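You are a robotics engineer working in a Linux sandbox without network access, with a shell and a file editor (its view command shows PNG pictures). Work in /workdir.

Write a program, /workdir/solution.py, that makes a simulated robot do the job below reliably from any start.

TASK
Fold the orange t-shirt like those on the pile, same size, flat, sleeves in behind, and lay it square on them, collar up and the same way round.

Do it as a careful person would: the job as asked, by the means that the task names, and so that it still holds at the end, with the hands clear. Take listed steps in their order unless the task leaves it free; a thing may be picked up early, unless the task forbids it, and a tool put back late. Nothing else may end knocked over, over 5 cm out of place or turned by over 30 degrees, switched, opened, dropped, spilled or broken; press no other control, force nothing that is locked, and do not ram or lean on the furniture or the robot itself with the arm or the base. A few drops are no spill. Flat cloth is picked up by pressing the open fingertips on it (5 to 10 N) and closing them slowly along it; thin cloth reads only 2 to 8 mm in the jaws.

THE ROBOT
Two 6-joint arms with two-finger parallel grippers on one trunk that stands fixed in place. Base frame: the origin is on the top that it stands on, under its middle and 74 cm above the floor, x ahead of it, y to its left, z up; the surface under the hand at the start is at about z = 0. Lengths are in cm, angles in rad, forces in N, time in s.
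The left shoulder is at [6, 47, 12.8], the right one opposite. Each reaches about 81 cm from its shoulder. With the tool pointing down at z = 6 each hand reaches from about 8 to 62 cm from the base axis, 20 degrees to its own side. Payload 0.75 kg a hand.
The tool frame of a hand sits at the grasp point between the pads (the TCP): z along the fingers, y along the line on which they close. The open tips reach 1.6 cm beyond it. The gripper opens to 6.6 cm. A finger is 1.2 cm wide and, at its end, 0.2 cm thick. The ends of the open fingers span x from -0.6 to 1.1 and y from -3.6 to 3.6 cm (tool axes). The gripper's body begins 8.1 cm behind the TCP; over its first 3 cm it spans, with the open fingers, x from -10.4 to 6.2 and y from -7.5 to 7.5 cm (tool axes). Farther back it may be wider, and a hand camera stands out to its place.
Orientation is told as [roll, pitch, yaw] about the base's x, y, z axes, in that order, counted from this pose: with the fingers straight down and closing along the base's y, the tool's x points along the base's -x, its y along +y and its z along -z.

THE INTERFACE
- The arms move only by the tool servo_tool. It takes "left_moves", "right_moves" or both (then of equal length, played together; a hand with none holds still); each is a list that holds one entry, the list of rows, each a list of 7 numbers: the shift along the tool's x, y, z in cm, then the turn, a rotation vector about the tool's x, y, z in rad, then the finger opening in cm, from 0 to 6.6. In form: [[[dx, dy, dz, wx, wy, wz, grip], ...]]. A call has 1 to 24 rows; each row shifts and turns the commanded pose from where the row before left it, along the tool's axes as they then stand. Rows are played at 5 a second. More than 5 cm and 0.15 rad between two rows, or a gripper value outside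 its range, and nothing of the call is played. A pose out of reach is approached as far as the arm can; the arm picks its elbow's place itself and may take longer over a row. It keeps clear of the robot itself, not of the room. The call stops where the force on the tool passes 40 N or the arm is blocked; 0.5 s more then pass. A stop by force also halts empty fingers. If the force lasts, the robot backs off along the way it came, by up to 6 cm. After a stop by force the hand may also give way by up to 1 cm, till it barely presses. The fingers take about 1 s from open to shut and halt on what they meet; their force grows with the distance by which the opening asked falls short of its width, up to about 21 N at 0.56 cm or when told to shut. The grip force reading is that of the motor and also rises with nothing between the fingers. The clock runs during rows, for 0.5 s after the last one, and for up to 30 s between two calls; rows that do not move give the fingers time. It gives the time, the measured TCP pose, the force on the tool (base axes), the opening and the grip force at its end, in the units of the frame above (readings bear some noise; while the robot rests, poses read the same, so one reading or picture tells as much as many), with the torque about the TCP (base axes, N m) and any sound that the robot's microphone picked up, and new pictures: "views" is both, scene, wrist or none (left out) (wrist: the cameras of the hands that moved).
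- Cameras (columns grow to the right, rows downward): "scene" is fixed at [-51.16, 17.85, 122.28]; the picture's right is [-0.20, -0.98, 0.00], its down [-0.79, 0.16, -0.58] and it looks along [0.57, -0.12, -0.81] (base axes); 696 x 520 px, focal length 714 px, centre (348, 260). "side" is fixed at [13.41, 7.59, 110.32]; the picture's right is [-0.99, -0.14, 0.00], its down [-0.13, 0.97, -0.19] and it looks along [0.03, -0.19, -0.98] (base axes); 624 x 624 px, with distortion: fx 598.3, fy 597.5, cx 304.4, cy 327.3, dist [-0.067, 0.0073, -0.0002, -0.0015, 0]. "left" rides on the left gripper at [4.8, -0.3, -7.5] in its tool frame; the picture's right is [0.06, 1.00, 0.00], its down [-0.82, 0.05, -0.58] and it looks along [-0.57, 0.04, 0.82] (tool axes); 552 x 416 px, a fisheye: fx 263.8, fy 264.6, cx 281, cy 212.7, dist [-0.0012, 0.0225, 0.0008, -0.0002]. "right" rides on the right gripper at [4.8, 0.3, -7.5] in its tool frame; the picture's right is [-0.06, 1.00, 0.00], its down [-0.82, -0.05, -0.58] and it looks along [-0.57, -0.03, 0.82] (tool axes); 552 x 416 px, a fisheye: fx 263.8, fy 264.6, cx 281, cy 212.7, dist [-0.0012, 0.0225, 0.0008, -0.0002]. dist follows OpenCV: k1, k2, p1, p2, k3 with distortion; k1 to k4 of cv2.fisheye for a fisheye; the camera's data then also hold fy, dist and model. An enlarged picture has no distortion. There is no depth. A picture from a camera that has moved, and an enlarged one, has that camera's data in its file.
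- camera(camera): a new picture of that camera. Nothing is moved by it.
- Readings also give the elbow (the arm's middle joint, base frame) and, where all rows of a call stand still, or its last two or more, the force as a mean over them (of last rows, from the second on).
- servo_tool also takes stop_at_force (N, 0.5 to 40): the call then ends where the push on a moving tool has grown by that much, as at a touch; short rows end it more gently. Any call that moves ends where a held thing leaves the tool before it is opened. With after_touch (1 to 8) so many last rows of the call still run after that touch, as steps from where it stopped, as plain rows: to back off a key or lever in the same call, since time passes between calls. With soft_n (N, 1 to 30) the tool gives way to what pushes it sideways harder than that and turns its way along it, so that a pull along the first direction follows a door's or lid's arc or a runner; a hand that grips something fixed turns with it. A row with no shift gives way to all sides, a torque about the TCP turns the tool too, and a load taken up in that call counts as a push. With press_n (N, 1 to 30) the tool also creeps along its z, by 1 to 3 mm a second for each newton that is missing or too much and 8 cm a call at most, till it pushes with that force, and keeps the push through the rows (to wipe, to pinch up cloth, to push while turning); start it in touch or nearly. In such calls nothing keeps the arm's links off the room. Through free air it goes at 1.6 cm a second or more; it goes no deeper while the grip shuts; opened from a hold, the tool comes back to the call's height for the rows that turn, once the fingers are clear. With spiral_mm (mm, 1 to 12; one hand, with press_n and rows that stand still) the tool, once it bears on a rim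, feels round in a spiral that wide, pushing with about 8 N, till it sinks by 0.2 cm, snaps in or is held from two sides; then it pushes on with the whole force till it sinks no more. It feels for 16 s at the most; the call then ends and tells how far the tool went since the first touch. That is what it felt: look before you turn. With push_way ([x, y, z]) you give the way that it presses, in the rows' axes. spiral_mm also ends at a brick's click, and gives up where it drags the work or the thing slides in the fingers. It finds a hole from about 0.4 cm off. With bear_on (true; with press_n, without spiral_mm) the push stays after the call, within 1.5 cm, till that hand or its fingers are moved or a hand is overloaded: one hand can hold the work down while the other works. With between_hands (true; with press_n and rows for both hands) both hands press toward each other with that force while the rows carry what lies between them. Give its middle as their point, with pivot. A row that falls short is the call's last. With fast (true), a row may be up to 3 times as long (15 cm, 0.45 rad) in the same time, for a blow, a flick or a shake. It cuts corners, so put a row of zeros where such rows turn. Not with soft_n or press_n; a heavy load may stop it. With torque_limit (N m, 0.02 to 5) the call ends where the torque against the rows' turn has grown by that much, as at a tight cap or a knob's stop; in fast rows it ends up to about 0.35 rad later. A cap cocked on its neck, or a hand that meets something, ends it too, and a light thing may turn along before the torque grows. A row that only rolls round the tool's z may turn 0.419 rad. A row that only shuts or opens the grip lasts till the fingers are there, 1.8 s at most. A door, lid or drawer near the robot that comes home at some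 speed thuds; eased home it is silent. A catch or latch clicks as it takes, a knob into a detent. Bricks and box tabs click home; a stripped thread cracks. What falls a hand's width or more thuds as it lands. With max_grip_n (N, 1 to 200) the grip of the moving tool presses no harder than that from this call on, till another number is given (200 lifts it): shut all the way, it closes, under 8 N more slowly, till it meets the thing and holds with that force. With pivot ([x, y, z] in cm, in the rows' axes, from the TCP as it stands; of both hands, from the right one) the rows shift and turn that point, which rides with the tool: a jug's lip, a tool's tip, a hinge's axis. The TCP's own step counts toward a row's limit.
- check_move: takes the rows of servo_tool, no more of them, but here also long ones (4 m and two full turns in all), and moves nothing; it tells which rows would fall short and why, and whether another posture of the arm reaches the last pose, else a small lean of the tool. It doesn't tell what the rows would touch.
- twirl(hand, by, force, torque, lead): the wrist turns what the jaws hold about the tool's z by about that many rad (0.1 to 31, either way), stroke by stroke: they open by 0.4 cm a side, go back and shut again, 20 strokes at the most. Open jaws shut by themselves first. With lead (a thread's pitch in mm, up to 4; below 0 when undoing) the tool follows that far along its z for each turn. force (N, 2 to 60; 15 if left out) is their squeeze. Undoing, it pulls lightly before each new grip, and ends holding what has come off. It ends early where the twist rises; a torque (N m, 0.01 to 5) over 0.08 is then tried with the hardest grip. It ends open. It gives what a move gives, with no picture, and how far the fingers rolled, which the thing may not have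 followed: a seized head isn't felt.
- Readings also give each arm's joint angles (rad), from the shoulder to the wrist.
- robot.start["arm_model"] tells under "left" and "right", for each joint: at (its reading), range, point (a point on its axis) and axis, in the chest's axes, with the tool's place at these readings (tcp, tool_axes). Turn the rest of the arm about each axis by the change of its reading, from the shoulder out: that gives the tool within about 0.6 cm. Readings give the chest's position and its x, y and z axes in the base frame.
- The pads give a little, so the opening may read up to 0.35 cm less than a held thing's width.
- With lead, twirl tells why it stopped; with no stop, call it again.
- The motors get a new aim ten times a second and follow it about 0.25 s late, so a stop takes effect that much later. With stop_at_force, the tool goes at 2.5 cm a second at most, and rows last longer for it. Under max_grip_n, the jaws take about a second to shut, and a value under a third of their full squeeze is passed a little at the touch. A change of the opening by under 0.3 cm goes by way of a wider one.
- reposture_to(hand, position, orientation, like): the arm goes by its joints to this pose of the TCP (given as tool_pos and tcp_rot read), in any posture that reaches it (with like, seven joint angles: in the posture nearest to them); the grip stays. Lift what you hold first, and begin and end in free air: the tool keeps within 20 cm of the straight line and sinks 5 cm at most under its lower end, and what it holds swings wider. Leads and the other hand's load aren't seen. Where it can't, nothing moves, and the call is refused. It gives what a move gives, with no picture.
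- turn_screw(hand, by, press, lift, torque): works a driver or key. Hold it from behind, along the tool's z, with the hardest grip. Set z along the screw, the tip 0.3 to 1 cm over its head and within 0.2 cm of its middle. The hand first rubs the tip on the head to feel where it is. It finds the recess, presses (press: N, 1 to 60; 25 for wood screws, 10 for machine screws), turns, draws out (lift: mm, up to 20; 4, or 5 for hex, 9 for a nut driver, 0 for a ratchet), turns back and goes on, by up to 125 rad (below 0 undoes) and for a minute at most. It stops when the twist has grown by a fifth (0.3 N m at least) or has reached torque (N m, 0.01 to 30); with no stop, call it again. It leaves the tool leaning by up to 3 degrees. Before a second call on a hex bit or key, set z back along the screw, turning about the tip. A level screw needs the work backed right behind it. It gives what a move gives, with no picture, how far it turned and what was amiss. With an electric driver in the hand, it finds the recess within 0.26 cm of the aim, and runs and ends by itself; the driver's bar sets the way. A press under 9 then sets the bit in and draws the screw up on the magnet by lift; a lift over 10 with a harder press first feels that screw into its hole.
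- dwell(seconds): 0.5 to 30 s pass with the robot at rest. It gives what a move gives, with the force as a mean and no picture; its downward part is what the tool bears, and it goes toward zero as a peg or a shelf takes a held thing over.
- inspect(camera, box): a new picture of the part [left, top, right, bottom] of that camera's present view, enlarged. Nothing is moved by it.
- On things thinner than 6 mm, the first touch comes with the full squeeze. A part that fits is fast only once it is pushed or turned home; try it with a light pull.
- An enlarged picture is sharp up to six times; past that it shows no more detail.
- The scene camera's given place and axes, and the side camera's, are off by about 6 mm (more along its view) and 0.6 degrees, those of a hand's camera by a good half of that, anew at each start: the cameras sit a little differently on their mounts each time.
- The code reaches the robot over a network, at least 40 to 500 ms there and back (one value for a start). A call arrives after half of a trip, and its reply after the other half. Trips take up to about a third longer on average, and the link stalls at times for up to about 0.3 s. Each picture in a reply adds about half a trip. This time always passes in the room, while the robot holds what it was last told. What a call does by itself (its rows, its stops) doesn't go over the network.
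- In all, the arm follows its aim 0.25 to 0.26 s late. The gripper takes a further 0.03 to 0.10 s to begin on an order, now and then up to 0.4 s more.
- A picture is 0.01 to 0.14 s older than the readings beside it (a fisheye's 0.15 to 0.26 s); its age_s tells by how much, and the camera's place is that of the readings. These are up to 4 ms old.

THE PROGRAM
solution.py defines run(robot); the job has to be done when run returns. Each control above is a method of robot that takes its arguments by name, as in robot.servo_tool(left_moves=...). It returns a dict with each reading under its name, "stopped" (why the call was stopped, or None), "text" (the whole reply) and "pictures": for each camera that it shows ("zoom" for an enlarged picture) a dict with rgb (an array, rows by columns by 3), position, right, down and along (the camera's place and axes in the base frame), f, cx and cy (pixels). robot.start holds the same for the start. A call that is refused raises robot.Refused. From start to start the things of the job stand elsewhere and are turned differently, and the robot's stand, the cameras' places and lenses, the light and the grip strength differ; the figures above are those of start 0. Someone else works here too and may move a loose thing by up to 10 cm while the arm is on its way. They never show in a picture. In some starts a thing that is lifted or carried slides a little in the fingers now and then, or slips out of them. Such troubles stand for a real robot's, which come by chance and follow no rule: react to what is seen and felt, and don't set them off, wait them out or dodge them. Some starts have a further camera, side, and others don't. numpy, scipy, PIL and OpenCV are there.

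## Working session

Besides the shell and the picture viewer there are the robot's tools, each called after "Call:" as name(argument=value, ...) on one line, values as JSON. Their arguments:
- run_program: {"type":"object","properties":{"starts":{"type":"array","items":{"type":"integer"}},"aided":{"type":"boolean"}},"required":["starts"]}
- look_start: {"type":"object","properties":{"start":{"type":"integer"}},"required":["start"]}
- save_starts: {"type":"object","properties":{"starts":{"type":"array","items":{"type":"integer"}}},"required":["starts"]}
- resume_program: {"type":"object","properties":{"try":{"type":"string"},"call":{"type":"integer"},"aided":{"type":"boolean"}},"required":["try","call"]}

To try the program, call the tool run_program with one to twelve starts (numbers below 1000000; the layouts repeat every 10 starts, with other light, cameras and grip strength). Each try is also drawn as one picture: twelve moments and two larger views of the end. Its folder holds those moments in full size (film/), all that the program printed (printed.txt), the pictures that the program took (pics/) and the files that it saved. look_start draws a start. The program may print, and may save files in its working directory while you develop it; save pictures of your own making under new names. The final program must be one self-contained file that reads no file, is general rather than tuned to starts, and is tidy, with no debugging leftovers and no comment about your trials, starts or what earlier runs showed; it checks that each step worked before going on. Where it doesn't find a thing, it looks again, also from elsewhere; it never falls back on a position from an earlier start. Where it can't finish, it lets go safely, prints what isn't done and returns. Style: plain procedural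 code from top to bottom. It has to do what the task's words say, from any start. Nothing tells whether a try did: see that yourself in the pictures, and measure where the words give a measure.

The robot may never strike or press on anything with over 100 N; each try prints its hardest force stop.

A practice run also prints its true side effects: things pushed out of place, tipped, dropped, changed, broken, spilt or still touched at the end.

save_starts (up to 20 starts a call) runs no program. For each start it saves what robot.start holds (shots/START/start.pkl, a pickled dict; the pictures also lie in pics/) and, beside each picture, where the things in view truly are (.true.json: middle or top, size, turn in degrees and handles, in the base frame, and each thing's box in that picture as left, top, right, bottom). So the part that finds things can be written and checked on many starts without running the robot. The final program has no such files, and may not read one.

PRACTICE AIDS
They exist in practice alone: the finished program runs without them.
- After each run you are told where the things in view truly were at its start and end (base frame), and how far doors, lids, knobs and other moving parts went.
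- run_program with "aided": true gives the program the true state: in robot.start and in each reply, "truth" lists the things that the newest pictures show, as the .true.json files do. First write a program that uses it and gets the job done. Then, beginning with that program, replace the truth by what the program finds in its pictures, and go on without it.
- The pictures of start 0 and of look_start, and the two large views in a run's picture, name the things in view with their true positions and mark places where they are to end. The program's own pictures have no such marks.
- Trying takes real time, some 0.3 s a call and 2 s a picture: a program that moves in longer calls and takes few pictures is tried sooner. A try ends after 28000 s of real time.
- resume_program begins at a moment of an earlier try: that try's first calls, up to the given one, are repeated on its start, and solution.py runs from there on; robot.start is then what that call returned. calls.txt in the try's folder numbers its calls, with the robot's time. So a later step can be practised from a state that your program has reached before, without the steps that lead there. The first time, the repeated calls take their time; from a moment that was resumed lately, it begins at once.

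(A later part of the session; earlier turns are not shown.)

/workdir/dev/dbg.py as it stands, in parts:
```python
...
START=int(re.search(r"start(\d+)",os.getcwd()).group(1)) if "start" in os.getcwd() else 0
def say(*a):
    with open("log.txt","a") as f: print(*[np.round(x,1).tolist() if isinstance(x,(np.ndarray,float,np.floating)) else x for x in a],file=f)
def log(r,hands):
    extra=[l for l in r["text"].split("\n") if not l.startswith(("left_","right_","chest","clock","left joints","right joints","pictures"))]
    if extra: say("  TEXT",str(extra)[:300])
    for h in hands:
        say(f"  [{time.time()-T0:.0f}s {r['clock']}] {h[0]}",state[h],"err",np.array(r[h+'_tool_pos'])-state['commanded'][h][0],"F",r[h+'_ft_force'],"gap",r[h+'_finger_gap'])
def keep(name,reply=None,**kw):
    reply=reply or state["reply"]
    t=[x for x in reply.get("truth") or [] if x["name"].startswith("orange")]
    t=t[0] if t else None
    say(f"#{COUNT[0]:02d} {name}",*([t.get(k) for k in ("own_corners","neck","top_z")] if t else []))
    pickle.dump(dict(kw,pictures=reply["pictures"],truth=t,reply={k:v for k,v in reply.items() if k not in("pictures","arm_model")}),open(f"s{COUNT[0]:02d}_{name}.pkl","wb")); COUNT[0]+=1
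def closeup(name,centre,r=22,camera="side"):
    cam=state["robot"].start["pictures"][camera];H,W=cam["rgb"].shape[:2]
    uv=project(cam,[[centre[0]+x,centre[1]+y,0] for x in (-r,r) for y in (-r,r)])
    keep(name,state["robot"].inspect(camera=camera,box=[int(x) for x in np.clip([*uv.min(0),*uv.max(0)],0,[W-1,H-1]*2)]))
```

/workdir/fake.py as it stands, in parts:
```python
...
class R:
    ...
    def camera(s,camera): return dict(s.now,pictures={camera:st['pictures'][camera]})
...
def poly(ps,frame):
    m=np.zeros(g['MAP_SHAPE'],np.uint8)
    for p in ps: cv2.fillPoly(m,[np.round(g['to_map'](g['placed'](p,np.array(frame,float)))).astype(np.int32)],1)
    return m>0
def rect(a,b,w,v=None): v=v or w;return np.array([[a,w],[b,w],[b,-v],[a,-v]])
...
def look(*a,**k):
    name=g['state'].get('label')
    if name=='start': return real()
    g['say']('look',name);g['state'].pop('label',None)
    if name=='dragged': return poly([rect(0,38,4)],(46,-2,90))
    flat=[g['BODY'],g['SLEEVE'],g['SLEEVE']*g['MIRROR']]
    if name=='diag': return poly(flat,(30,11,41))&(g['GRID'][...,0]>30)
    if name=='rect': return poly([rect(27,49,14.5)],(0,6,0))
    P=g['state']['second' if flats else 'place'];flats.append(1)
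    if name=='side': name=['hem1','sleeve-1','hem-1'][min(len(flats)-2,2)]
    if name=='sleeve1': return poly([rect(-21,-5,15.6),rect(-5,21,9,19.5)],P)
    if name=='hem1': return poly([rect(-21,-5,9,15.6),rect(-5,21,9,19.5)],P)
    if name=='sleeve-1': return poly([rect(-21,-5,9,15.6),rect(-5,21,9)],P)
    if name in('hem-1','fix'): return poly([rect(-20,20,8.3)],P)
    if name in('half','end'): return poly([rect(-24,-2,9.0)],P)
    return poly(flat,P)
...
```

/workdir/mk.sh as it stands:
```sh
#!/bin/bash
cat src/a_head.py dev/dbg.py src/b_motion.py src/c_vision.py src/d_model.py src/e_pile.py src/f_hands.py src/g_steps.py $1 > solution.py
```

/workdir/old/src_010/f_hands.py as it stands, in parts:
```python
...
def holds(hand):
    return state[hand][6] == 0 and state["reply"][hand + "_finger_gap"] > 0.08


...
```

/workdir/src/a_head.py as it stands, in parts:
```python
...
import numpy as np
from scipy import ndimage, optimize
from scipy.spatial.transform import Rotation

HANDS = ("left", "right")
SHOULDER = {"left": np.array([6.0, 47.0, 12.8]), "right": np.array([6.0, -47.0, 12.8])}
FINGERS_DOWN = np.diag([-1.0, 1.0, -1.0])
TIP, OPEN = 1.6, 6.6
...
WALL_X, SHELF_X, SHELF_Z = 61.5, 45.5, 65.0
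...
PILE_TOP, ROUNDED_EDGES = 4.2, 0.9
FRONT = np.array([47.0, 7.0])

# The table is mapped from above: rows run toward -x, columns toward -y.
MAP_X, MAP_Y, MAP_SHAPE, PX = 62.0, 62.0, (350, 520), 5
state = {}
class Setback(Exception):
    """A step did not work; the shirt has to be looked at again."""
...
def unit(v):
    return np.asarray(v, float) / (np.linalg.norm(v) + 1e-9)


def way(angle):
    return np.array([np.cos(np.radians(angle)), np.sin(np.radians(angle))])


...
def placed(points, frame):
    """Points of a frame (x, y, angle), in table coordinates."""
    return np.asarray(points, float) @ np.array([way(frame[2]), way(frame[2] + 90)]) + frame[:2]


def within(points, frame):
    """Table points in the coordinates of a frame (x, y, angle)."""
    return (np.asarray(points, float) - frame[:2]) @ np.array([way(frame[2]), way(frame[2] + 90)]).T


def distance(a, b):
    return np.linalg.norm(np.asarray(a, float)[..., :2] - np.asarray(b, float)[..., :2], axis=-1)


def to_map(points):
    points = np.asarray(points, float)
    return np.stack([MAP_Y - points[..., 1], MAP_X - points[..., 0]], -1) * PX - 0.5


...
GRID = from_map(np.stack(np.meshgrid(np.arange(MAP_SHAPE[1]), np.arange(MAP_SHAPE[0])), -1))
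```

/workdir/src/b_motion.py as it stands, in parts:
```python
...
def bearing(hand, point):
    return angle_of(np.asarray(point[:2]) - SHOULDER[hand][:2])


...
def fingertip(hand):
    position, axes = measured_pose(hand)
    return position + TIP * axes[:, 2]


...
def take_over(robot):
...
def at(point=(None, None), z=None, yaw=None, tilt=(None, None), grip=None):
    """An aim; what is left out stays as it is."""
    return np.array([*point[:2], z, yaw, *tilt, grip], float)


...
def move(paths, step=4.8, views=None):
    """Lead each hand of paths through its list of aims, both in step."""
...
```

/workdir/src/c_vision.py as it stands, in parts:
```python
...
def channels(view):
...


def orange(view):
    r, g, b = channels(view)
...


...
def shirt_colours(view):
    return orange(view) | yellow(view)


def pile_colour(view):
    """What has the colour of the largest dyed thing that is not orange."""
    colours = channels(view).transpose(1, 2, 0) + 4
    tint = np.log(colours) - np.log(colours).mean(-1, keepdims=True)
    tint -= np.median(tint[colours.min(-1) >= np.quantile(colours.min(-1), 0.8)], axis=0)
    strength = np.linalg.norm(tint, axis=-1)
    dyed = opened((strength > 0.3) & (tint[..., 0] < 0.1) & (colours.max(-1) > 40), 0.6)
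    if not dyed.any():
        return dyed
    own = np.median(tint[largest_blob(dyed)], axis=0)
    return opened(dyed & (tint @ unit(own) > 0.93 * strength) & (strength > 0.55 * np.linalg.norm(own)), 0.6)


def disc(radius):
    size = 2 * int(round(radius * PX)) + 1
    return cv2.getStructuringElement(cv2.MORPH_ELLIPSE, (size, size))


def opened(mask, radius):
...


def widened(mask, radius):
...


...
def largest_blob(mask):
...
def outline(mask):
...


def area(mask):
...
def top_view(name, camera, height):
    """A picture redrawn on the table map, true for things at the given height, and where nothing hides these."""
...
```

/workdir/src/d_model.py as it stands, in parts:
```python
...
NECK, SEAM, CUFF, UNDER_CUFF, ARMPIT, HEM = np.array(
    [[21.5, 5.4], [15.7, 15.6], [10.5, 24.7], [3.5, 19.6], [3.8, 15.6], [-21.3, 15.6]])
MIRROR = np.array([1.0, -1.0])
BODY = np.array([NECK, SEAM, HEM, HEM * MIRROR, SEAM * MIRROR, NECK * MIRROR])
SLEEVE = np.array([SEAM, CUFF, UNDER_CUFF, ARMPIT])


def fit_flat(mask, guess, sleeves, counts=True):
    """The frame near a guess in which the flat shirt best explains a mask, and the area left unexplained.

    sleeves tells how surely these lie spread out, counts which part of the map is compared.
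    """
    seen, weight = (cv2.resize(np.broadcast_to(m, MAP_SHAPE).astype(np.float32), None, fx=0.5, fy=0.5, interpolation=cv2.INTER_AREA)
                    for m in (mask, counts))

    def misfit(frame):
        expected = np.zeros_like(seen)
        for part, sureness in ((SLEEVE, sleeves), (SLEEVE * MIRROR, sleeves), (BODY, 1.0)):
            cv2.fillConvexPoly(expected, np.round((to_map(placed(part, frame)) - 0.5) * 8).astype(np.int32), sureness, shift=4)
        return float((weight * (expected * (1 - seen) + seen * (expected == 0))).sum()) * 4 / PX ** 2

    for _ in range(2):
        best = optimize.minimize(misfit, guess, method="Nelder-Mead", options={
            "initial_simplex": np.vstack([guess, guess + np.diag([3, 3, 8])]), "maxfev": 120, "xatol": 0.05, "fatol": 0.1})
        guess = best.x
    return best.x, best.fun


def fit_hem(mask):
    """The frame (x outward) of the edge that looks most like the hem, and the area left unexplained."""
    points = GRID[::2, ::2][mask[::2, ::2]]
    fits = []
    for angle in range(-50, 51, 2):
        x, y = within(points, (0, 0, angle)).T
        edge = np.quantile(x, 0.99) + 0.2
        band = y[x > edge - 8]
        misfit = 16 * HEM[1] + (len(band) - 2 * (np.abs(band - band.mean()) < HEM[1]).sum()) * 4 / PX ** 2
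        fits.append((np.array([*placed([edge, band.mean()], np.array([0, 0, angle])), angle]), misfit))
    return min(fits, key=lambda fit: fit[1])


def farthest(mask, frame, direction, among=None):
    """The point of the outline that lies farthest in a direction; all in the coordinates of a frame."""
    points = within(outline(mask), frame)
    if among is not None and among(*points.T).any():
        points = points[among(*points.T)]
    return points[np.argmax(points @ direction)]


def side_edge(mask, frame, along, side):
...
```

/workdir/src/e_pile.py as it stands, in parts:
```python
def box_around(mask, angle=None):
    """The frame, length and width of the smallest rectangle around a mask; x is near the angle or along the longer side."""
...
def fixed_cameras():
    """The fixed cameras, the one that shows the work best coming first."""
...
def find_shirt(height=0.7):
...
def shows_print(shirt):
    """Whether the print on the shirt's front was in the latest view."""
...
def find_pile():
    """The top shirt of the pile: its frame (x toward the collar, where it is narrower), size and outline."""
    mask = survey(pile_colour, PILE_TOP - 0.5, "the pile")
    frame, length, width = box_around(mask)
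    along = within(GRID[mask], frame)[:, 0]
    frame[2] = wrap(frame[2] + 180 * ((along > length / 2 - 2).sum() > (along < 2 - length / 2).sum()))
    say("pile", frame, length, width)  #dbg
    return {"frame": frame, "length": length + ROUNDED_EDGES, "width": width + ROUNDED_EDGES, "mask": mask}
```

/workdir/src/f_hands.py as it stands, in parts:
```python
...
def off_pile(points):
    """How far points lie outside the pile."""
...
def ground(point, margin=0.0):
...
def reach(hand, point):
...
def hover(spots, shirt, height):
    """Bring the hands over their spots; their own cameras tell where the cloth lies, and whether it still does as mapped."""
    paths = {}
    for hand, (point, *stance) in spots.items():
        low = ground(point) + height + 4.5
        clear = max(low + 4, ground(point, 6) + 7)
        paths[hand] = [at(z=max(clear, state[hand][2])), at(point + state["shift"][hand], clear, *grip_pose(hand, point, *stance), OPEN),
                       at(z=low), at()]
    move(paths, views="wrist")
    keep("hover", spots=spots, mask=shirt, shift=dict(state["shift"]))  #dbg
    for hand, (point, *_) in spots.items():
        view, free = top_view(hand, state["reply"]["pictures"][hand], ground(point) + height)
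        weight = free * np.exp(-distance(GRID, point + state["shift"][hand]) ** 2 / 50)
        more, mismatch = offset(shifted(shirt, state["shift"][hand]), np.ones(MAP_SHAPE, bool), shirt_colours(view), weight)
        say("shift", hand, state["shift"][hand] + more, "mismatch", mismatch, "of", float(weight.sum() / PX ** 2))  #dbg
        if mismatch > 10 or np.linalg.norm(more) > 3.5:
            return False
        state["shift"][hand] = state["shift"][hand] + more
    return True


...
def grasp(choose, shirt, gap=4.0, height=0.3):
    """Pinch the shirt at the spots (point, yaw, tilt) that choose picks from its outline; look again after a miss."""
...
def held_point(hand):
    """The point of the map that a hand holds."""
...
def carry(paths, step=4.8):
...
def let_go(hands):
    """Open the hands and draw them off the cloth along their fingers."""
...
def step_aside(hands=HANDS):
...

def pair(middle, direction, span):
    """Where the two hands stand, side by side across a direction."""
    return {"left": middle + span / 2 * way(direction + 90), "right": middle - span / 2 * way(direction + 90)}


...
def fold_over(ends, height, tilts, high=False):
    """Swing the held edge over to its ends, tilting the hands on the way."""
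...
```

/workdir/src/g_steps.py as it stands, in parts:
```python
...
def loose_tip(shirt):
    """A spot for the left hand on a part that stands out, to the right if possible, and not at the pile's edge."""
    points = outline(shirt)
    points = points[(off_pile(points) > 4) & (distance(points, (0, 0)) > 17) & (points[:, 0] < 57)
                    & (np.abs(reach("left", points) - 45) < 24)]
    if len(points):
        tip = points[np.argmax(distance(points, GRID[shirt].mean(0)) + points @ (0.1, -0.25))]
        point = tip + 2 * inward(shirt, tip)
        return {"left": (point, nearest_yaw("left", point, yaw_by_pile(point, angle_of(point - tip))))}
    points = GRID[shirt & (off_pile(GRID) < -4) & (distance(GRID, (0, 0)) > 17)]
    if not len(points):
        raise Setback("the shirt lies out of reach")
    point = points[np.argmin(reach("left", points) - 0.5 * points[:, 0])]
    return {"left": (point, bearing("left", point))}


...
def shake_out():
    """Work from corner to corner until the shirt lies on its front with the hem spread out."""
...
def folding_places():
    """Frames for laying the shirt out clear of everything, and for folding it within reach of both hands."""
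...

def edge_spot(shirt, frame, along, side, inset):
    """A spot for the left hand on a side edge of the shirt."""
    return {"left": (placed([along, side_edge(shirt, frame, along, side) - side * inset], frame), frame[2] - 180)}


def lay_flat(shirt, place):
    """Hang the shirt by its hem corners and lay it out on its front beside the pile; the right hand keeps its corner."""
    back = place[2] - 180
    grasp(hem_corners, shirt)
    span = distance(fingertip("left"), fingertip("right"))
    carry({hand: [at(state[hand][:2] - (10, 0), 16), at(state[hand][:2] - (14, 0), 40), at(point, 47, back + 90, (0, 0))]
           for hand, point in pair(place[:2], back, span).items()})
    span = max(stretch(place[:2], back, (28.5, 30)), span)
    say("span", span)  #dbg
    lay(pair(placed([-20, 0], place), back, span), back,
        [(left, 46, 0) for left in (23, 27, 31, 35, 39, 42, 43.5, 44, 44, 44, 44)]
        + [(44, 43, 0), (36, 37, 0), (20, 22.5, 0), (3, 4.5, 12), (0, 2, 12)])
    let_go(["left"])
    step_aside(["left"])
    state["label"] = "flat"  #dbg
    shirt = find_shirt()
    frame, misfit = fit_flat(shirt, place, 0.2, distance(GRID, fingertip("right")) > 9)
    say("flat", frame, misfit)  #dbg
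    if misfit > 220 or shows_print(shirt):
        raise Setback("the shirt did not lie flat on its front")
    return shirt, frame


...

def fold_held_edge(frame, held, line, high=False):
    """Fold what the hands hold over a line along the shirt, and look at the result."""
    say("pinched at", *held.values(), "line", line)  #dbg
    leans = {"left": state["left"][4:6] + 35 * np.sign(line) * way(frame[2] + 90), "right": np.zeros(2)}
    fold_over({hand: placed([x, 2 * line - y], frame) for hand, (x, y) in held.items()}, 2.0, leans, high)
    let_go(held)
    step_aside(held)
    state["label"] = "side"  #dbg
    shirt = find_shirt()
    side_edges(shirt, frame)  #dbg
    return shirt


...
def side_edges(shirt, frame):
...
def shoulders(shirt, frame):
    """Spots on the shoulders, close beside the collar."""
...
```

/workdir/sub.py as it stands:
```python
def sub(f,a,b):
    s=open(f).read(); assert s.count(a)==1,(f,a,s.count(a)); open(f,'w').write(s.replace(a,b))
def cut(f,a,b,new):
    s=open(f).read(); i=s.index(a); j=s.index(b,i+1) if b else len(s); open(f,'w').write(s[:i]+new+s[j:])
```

View /workdir/v/a.png

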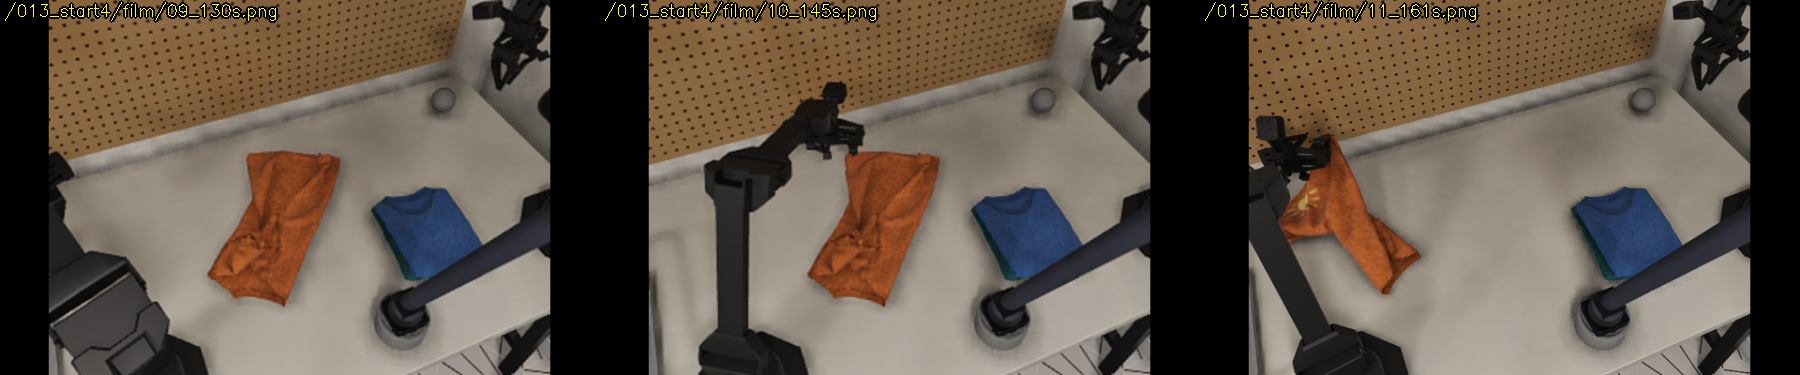

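```bash
cd /workdir && cp -r src old/src_013 && python3 - <<'E'
from sub import *
import pickle
st=pickle.load(open('shots/0/start.pkl','rb'));m=st['arm_model']['left']
print(m.keys() if isinstance(m,dict) else m)
print([j['range'] for j in m['joints']] if 'joints' in m else m)
D='src/d_model.py';E='src/e_pile.py';F='src/f_hands.py';G='src/g_steps.py';C='src/c_vision.py'
cut(D,'def fit_flat','def fit_hem','''def fit_shape(mask, guess, parts, counts):
    """The frame near a guess in which a shape best explains a mask, and the area left unexplained.

    parts lists the shape's polygons with how surely each shows, counts is the part of the map that is compared.
    """
    seen, weight = (cv2.resize(m.astype(np.float32), None, fx=0.5, fy=0.5, interpolation=cv2.INTER_AREA) for m in (mask, counts))

    def misfit(frame):
        expected = np.zeros_like(seen)
        for part, sureness in parts:
            cv2.fillConvexPoly(expected, np.round((to_map(placed(part, frame)) - 0.5) * 8).astype(np.int32), sureness, shift=4)
        return float((weight * (expected * (1 - seen) + seen * (expected == 0))).sum()) * 4 / PX ** 2

    for _ in range(2):
        best = optimize.minimize(misfit, guess, method="Nelder-Mead", options={
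            "initial_simplex": np.vstack([guess, guess + np.diag([3, 3, 8])]), "maxfev": 120, "xatol": 0.05, "fatol": 0.1})
        guess = best.x
    return best.x, best.fun


def fit_flat(mask, guess, sleeves, counts):
    """Fit the flat shirt; sleeves tells how surely these lie spread out."""
    return fit_shape(mask, guess, [(SLEEVE, sleeves), (SLEEVE * MIRROR, sleeves), (BODY, 1.0)], counts)


''')
sub(D,'''    if among is not None and among(*points.T).any():
        points = points[among(*points.T)]
''','''    if among is not None:
        points = points[among(*points.T)]
    if not len(points):
        raise Setback("the shirt does not lie where it should")
''')
cut(C,'def pile_colour','def disc','''def pile_colour(view):
    """What has the colour of the largest dyed thing that is not orange."""
    colours = channels(view).transpose(1, 2, 0) + 4
    tint = np.log(colours) - np.log(colours).mean(-1, keepdims=True)
    tint -= np.median(tint[colours.min(-1) >= np.quantile(colours.min(-1), 0.8)], axis=0)
    strength = np.linalg.norm(tint, axis=-1)
    dyed = opened((strength > 0.3) & (tint[..., 0] < 0.1) & (colours.max(-1) > 40), 0.6)
    if not dyed.any():
        return dyed
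    own = np.median(tint[largest_blob(dyed)], axis=0)
    return opened(dyed & (tint @ unit(own) > 0.93 * strength) & (strength > 0.55 * np.linalg.norm(own)), 0.6)


''')
cut(E,'    return {"frame": frame',None,'''    shape = within(cv2.convexHull(outline(mask).astype(np.float32))[:, 0], frame)
    return {"frame": frame, "length": length + ROUNDED_EDGES, "width": width + ROUNDED_EDGES, "shape": shape}


def follow_pile():
    """See whether the pile has been moved, going by as much of it as shows."""
    pile, name = state["pile"], state["cameras"][0]
    reply = state["robot"].camera(camera=name)
    keep("follow", reply)  #dbg
    view, free = top_view(name, reply["pictures"][name], PILE_TOP - 0.5)
    counts = free & ~widened(shirt_colours(view), 1.0) & (distance(GRID, pile["frame"]) < 36)
    seen, frame = pile_colour(view) & counts, pile["frame"]
    expected = cv2.fillConvexPoly(np.zeros(MAP_SHAPE, np.uint8), np.round(to_map(placed(pile["shape"], frame))).astype(np.int32), 1) > 0
    guesses = [frame] + ([np.array([*GRID[seen].mean(0), frame[2]])] if area(seen) > 100 else [])
    moved, misfit = min((fit_shape(seen, guess, [(pile["shape"], 1.0)], counts) for guess in guesses), key=lambda fit: fit[1])
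    say("follow", moved - frame, misfit, area((seen ^ expected) & counts), area(seen & ~expected))  #dbg
    if area(seen & ~expected) > 8 and misfit < area((seen ^ expected) & counts) - 15:
        pile["frame"] = moved
        say("pile", moved)  #dbg
    return pile["frame"]


''')
sub(F,'''        low = ground(point) + height + 4.5
''','''        if point[0] > WALL_X - 2.5 or not 14 < reach(hand, point) < 73 or distance(point, (0, 0)) < 7:
            raise Setback("the shirt lies out of reach")
        low = max(ground(point) + height + 4.5, ground(point, 4) + 1.8)
''')
sub(F,'def pair(middle','''def set_down():
    """Free both hands, laying what one of them carries on the table in front."""
    carrying = [hand for hand in HANDS if holds(hand) and fingertip(hand)[2] > 10][:1]
    others = [hand for hand in HANDS if hand not in carrying]
    let_go(others)
    step_aside(others)
    for hand in carrying:
        point = FRONT * (1, 2 * np.sign(SHOULDER[hand][1]))
        move({hand: [at(point, max(state[hand][2], 30), bearing(hand, point), (0, 0)), at(z=6)]})
        let_go(carrying)
        step_aside(carrying)


def pair(middle''')
sub(G,'''    """A spot for the left hand on a part that stands out, to the right if possible, and not at the pile's edge."""
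    points = outline(shirt)
''','''    """A spot for the left hand on a part that stands out: on the right, which turns the shirt over, unless it lies on its front."""
    liking = (0.15, 0.25) if area(shirt) > 600 and not shows_print(shirt) else (0.1, -0.25)
    points = outline(shirt)
''')
sub(G,'points @ (0.1, -0.25))]','points @ liking)]')
cut(G,'def edge_spot','def lay_flat','''def edge_spot(shirt, frame, along, side, inset):
    """A spot for the left hand on a side edge of the shirt, with room for the outer finger beside the pile."""
    across = side_edge(shirt, frame, along, side) - side * inset
    while off_pile(placed([along, across + 2.5 * side], frame)) < 1.2:
        across -= 0.3 * side
    return {"left": (placed([along, across], frame), frame[2] - 180)}


''')
cut(G,'def fold_held_edge',None,'''def side_edges(shirt, frame, side):
    return np.array([side_edge(shirt, frame, along, side) for along in STATIONS])


def along_line(frame, across):
    """The frame moved onto the line that lies so far across it at the stations."""
    slope, middle = stats.siegelslopes(across, STATIONS)
    return np.array([*placed([0, middle], frame), frame[2] + np.degrees(slope)])


def fold_held_edge(frame, held, line, high=False):
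    """Fold what the hands hold over a line along the shirt, allowing for the cloth that the bend takes up; look at the result."""
    say("pinched at", *held.values(), "line", line)  #dbg
    ends = {hand: placed([x, 2 * line - y + np.clip(0.5 * (y - line), -2.4, 2.4)], frame) for hand, (x, y) in held.items()}
    fold_over(ends, 2.0, {"left": state["left"][4:6] + 35 * np.sign(line) * way(frame[2] + 90), "right": np.zeros(2)}, high)
    let_go(held)
    step_aside(held)
    state["label"] = "side"  #dbg
    return find_shirt()


def fold_near_side(shirt, frame, slide, line):
    """Fold in the side next to the pile by its sleeve and hem corner, first sliding the shirt into the room that this gains."""
    grasp(lambda shirt: edge_spot(shirt, frame, 6.5, 1, 0.9), shirt)
    held = {hand: within(held_point(hand), frame) for hand in HANDS}
    if slide.any():
        frame = frame + slide
        carry({hand: [at(z=z, tilt=(0, 0)), at(placed(held[hand] - (0, z / 7), frame) + state["shift"][hand], yaw=state[hand][3] + slide[2])]
               for hand, z in (("left", 7), ("right", 2.5))}, step=2.5)
    held["right"] += (0, 1.6)
    shirt = fold_held_edge(frame, held, line)
    frame, misfit = fit_flat(shirt, frame, 0.2, within(GRID, frame)[..., 1] < 6)
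    say("shifted", frame, misfit, side_edges(shirt, frame, 1))  #dbg
    return shirt, frame


def fold_in(shirt, frame, along, side, line):
    """Fold one point of a side edge in over a line along the shirt, unless it is there already; the other edge tells how the shirt slid."""
    sleeve = along > 0
    for leeway in (1.5, 2.0, 2.5):
        if side * side_edge(shirt, frame, along, side) < line + leeway + 0.3 * sleeve:
            return shirt, frame
        other_edge = side_edges(shirt, frame, -side)
        grasp(lambda shirt: edge_spot(shirt, frame, along, side, 0.9 if sleeve else 0.5), shirt)
        shirt = fold_held_edge(frame, {"left": within(held_point("left"), frame)}, side * line, not sleeve)
        frame = along_line(frame, side_edges(shirt, frame, -side) - other_edge)
        say("shifted", frame, side_edges(shirt, frame, side))  #dbg
    raise Setback("a side would not fold in")


def fold_sides(shirt, frame, slide):
    """Fold both sides in with their sleeves, so that a strip almost as wide as the pile remains."""
    half = state["pile"]["width"] / 2 - 0.7
    shirt, frame = fold_near_side(shirt, frame, slide, half)
    for side in (1, -1):
        for along in (6.5, -16.5):
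            line = half if side > 0 else half + np.clip(0.5 * (half - side_edge(shirt, frame, along, 1)), -1, 0.5)
            shirt, frame = fold_in(shirt, frame, along, side, line)
    closeup("zstrip", frame, 24)  #dbg
    near, far = side_edges(shirt, frame, 1), side_edges(shirt, frame, -1)
    say("strip", near - far, (near + far) / 2)  #dbg
    if np.abs(near - far - 2 * half)[2:].max() > 4 or abs(near[-1] + far[-1]) > 4:
        raise Setback("the sides did not fold straight")
    return shirt, along_line(frame, (near + far) / 2)


def strip_end(shirt, frame, end):
    """Spots near the corners at one end of the strip."""
    tip = farthest(shirt, frame, (end, 0))[0]
    points = {}
    for hand, side in (("left", -1), ("right", 1)):
        across = side * max(side * side_edge(shirt, frame, tip - 4.5 * end, side) - 1.8, 5.8)
        edge = farthest(shirt, frame, (end, 0), lambda x, y: np.abs(y - across) < 0.4)[0]
        points[hand] = placed([edge - 1.2 * end, across], frame)
    if end < 0:
        return {"left": (points["left"], frame[2] - 80), "right": (points["right"], frame[2] - 95, 36 * way(frame[2] - 95))}
    yaw = frame[2] - 90 if reach("left", points["left"]) > 21 else bearing("left", points["left"]) + 135
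    ahead = bearing("right", points["right"])
    return {"left": (points["left"], yaw), "right": (points["right"], ahead, 30 * way(ahead))}


def fold_in_half(shirt, frame):
    """Bring the shoulders down to the hem, which turns the collar up."""
    crease = farthest(shirt, frame, (1, 0))[0] - state["pile"]["length"] - 0.6 + 0.7 * END
    grasp(lambda shirt: strip_end(shirt, frame, END), shirt, height=0.4)
    held = {hand: within(held_point(hand), frame) for hand in HANDS}
    say("pinched at", *held.values(), "crease", crease)  #dbg
    ends = {hand: placed([2 * crease - x, y], frame) for hand, (x, y) in held.items()}
    fold_over(ends, 2.2 if END > 0 else 3, {"left": np.zeros(2), "right": 35 * way(80)})
    keep("over", state["robot"].camera(camera="side"))  #dbg
    if not all(holds(hand) for hand in HANDS):
        raise Setback("a shoulder slipped out of the fingers")
    let_go(HANDS)
    step_aside()
    state["label"] = "half"  #dbg
    shirt = find_shirt(1.5)
    frame, length, width = box_around(shirt, frame[2] - 180)
    say("half", frame, length, width, "fill", 100 * area(shirt) / length / width)  #dbg
    closeup("zhalf", frame, 17)  #dbg
    if not is_folded(shirt, frame[2], 4):
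        raise Setback("the shirt did not fold in half neatly")
    return shirt, frame


def is_folded(shirt, angle, tolerance):
    """Whether the shirt is square and of the pile's size."""
    _, length, width = box_around(shirt, angle)
    return (max(abs(length - state["pile"]["length"]), abs(width - state["pile"]["width"])) < tolerance
            and area(shirt) > 0.8 * length * width and not shows_print(shirt))


# ---------------------------------------------------------------- stacking

def facing_tilts(points, angle, back=0):
    """Tilts with which the hands, facing each other across the shirt, clear each other and their own shoulders."""
    cramped = {hand: np.clip(2.2 * (34 - reach(hand, points[hand])), 0, 14) for hand in HANDS}
    return {hand: (cramped["left"] - cramped["right"] - LEAN * side) * way(angle + 90) - back * way(angle) for hand, side in SIDES.items()}


def crease_spots(shirt, frame, beyond):
    """Spots on the crease, far enough in for the folded sides to hang straight from them."""
    crease = farthest(shirt, frame, (-beyond, 0))[0]
    edges = [side_edge(shirt, frame, crease + 4 * beyond, side) for side in (1, -1)]
    points = {}
    for hand, side in SIDES.items():
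        across = np.mean(edges) + side * SPAN / 2
        edge = farthest(shirt, frame, (-beyond, 0), lambda x, y: np.abs(y - across) < 0.4)[0]
        points[hand] = placed([edge + 1.2 * beyond, across], frame)
    return {hand: (points[hand], frame[2] - 90 * side, facing_tilts(points, frame[2])[hand]) for hand, side in SIDES.items()}


def lay_on_pile(shirt, frame, beyond, correction):
    """Hang the folded shirt by its crease and lay it on the pile, collar first."""
    _, length, _ = box_around(shirt, frame[2])
    grasp(lambda shirt: crease_spots(shirt, frame, beyond), shirt, gap=5, height=1.3)
    held = {hand: within(held_point(hand), frame) for hand in HANDS}
    say("held at", *held.values())  #dbg
    crease, hang = np.mean([x for x, _ in held.values()]), length - 2.5
    yaws = {hand: state[hand][3] - frame[2] for hand in HANDS}

    def go(frame, track):
        paths = {hand: [] for hand in HANDS}
        for along, z, back in track:
            points = {hand: placed([along + beyond * (x - crease), y], frame) + state["shift"][hand] for hand, (x, y) in held.items()}
            for hand, tilt in facing_tilts(points, frame[2], back).items():
                paths[hand].append(at(points[hand], z, yaws[hand] + frame[2], tilt))
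        carry(paths, step=3.5)

    high = PILE_TOP + hang + 7
    go(frame, [(crease, ground(frame) + 5, 0), (crease + 0.6 * beyond * hang, high, 0)])
    go(np.array([*FRONT, -15]), [(-3, high, 0)])
    keep("hang", state["robot"].camera(camera="scene"))  #dbg
    goal = follow_pile() + correction
    end = 1.0 - length / 2
    go(goal, [(end + hang, high - 1, 0)] * 5 + [(end + left, PILE_TOP + z, back) for left, z, back in
                                                ((hang, hang + 1, 0), (0.47 * hang, 0.55 * hang, 0), (2, 3.5, 22), (0, 1.4, 22))])
    let_go(HANDS)
    step_aside()


def stack(shirt, frame):
    """Lay the folded shirt on the pile, and again if it does not lie square."""
    correction, beyond = np.zeros(3), END
    for _ in range(RELAYS):
        lay_on_pile(shirt, frame, beyond, correction)
        goal = follow_pile()
        state["label"] = "end"  #dbg
        shirt = find_shirt(PILE_TOP + 1.5)
        frame, length, width = box_around(shirt, goal[2])
        points = within(outline(shirt), goal)
        edges = np.abs([points.max(0), points.min(0)]) - [state["pile"]["length"] / 2, state["pile"]["width"] / 2]
        closeup("zend", goal, 17)  #dbg
        say("end", within(frame[:2], goal), frame[2] - goal[2], length, width, "fill", 100 * area(shirt) / length / width, "edges", edges)  #dbg
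        if not is_folded(shirt, goal[2], 2.4):
            raise Setback("the fold came loose on the way to the pile")
        if np.abs(edges).max() < 2.0 and abs(frame[2] - goal[2]) < 7:
            return
        correction, beyond = correction + 0.7 * (goal - frame), 1
    raise Setback("the shirt does not lie square on the pile")


def run(robot):
    take_over(robot)
    state["cameras"] = fixed_cameras()
    for _ in range(ATTEMPTS):
        try:
            step_aside()
            if "pile" not in state:
                state["label"] = "pile"  #dbg
                state["pile"] = find_pile()
            shirt = shake_out()
            follow_pile()
            first, second = folding_places()
            state["place"], state["second"] = first, second; say("places", first, second)  #dbg
            shirt, frame = lay_flat(shirt, first)
            shirt, frame = fold_sides(shirt, frame, second - first)
            shirt, frame = fold_in_half(shirt, frame)
            stack(shirt, frame)
            print("The orange shirt lies folded on the pile.")
            return
        except (Setback, robot.Refused) as setback:
            trouble = str(setback)
            say("SETBACK", trouble, traceback.format_exc()[-600:])  #dbg
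        try:
            set_down()
        except (Setback, robot.Refused) as setback:
            trouble = str(setback)
        if state["reply"]["clock"] > PATIENCE: break  #dbg
    print("Not done: the orange shirt does not lie neatly folded on the pile, because " + trouble + ".")
''')
A='src/a_head.py'
sub(A,'ndimage, optimize','ndimage, optimize, stats')
sub(A,'HANDS = ("left", "right")\n','HANDS = ("left", "right")\nSIDES = {"left": 1, "right": -1}\n')
sub(A,'FRONT = np.array([47.0, 7.0])\n','FRONT = np.array([47.0, 7.0])\nATTEMPTS = 6\n')
sub(D,'SLEEVE = np.array([SEAM, CUFF, UNDER_CUFF, ARMPIT])\n','SLEEVE = np.array([SEAM, CUFF, UNDER_CUFF, ARMPIT])\nSTATIONS = np.arange(-17.0, 15, 3)\n')
open('dev/v1.py','w').write('''

END = (1, -1)[START in (1, 3, 4, 5, 6, 22)]
SPAN, LEAN = ((13, 30), (11, 36))[START in (0, 1, 2, 3, 5, 7)]
PATIENCE, RELAYS = 130, 2
say("variant", END, SPAN, LEAN)
''')
sub('fake.py',"    if name in('half','end'): return poly([rect(-24,-2,9.0)],P)","    if name=='half': return poly([rect(-24,-2,9.0) if g.get('END',1)>0 else rect(-1,21,9.)],P)\n    if name=='end': return poly([rect(-11,11,9.3)],g['state']['pile']['frame']+[0,3*(len(flats)<7),0])")
E
./mk.sh dev/v1.py; for n in 0 1 2 3 4 5 6 7 8 9; do python3 fake.py $n; grep -E -A1 "CLOSE|FAR|SETBACK" /tmp/f/x_start$n/log.txt | cut -c1-110; grep -E "^follow" /tmp/f/x_start$n/log.txt | head -1; done
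```

```text
dict_keys(['at', 'range', 'point', 'axis', 'slides', 'tcp', 'tool_axes'])
{'at': [0.43511, -0.37978, 0.0, 1.51652, 0.00122, 2.02161, 0.43319], 'range': [[-3.05433, 3.05433], [-1.81514, 1.22173], [0.0, 0.0], [0.03491, 3.10669], [-3.05433, 3.05433], [-1.8326, 2.19911], [-3.05433, 3.05433]], 'point': [[6.0, 47.0, -4.8], [6.0, 47.0, 0.0], [6.0, 47.0, 0.0], [0.93, 49.36, 30.07], [17.39, 41.71, 38.48], [25.61, 37.88, 42.69], [25.45, 37.95, 32.22]], 'axis': [[0.0, 0.0, -1.0], [0.4216, 0.9068, 0.0], [0.0, 0.0, 0.0], [0.4216, 0.9068, 0.0], [-0.8227, 0.3825, -0.4205], [0.4221, 0.9066, -0.0011], [0.0158, -0.0061, 0.9999]], 'slides': [False, False, False, False, False, False, False], 'tcp': [25.31, 38.0, 22.72], 'tool_axes': [[-0.9999, 0.0016, 0.015], [0.0017, 1.0, 0.0061], [-0.015, 0.0061, -0.9999]]}
Not done: the orange shirt does not lie neatly folded on the pile, because a side would not fold in.
ok 149.0 s cpu 2.5669709559999996
SETBACK a side would not fold in Traceback (most recent call last):
  File "<string>", line 1023, in run
follow [0.0, -0.1, -0.2] 16.5 11.2 0.0
Not done: the orange shirt does not lie neatly folded on the pile, because a side would not fold in.
ok 149.0 s cpu 2.364301403
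SETBACK a side would not fold in Traceback (most recent call last):
  File "<string>", line 1023, in run
follow [-0.2, -0.1, 0.1] 18.3 13.0 0.0
Not done: the orange shirt does not lie neatly folded on the pile, because a side would not fold in.
ok 150.6 s cpu 2.607493132
SETBACK a side would not fold in Traceback (most recent call last):
  File "<string>", line 1023, in run
follow [-0.1, -0.0, 0.8] 17.2 11.6 0.0
Not done: the orange shirt does not lie neatly folded on the pile, because a side would not fold in.
ok 149.8 s cpu 2.8840502580000003
SETBACK a side would not fold in Traceback (most recent call last):
  File "<string>", line 1023, in run
follow [-0.2, 0.0, -0.2] 17.6 11.6 0.0
Not done: the orange shirt does not lie neatly folded on the pile, because a side would not fold in.
ok 151.2 s cpu 2.2362403939999997
SETBACK a side would not fold in Traceback (most recent call last):
  File "<string>", line 1023, in run
follow [-0.0, 0.0, -0.6] 16.0 11.7 0.0
Not done: the orange shirt does not lie neatly folded on the pile, because a side would not fold in.
ok 153.8 s cpu 2.275499772
SETBACK a side would not fold in Traceback (most recent call last):
  File "<string>", line 1023, in run
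follow [-0.0, 0.0, 0.5] 16.7 11.8 0.0
Not done: the orange shirt does not lie neatly folded on the pile, because a side would not fold in.
ok 149.6 s cpu 2.2821033749999997
SETBACK a side would not fold in Traceback (most recent call last):
  File "<string>", line 1023, in run
follow [-0.0, -0.0, 0.4] 17.2 11.7 0.0
Not done: the orange shirt does not lie neatly folded on the pile, because a side would not fold in.
ok 152.8 s cpu 2.2089618939999998
SETBACK a side would not fold in Traceback (most recent call last):
  File "<string>", line 1023, in run
follow [-0.1, -0.1, 1.0] 19.1 12.8 0.0
Not done: the orange shirt does not lie neatly folded on the pile, because a side would not fold in.
ok 151.2 s cpu 2.281169327
SETBACK a side would not fold in Traceback (most recent call last):
  File "<string>", line 1023, in run
follow [0.0, -0.0, -0.3] 17.4 12.0 0.0
Not done: the orange shirt does not lie neatly folded on the pile, because a side would not fold in.
ok 150.0 s cpu 2.211541061
SETBACK a side would not fold in Traceback (most recent call last):
  File "<string>", line 1023, in run
follow [-0.0, -0.0, -0.2] 19.4 12.7 0.0
```

```bash
cd /workdir && grep -E "^(pinched|shifted|flat|look|places|pile)" /tmp/f/x_start0/log.txt | cut -c1-200; grep -n "name=='side'" fake.py
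```

```text
pile [20.8, -9.6, 26.6] 21.6 18.2
look dragged
look diag
look rect
places [31.0, 18.5, 154.0] [31.0, 18.5, 154.0]
look flat
flat [31.1, 18.4, 153.6] 13.1
pinched at [6.8, 21.0] [-20.0, 15.9] line 8.8
look side
shifted [31.4, 20.3, 147.9] 94.9 [9.1, 9.4, 9.7, 10.0, 10.4, 10.7, 10.9, 11.3, 11.6, 11.9, 12.3]
pinched at [6.8, 10.4] line 8.8
look side
shifted [28.2, 15.1, 168.4] [9.3, 8.5, 7.9, 7.1, 6.3, 5.6, 4.8, 4.0, 3.2, 2.4, 1.8]
pinched at [6.8, -14.8] line -9.3
look side
shifted [28.3, 15.8, 168.3] [-8.1, -8.8, -9.6, -10.4, -11.3, -11.9, -12.7, -13.5, -14.3, -15.0, -15.8]
pinched at [6.8, -13.3] line -9.3
look side
shifted [28.3, 15.8, 168.3] [-8.1, -8.8, -9.6, -10.4, -11.3, -11.9, -12.7, -13.5, -14.3, -15.0, -15.8]
pinched at [6.8, -13.3] line -9.3
look side
shifted [28.3, 15.8, 168.3] [-8.1, -8.8, -9.6, -10.4, -11.3, -11.9, -12.7, -13.5, -14.3, -15.0, -15.8]
48:    if name=='side': name=['hem1','sleeve-1','hem-1'][min(len(flats)-2,2)]
```

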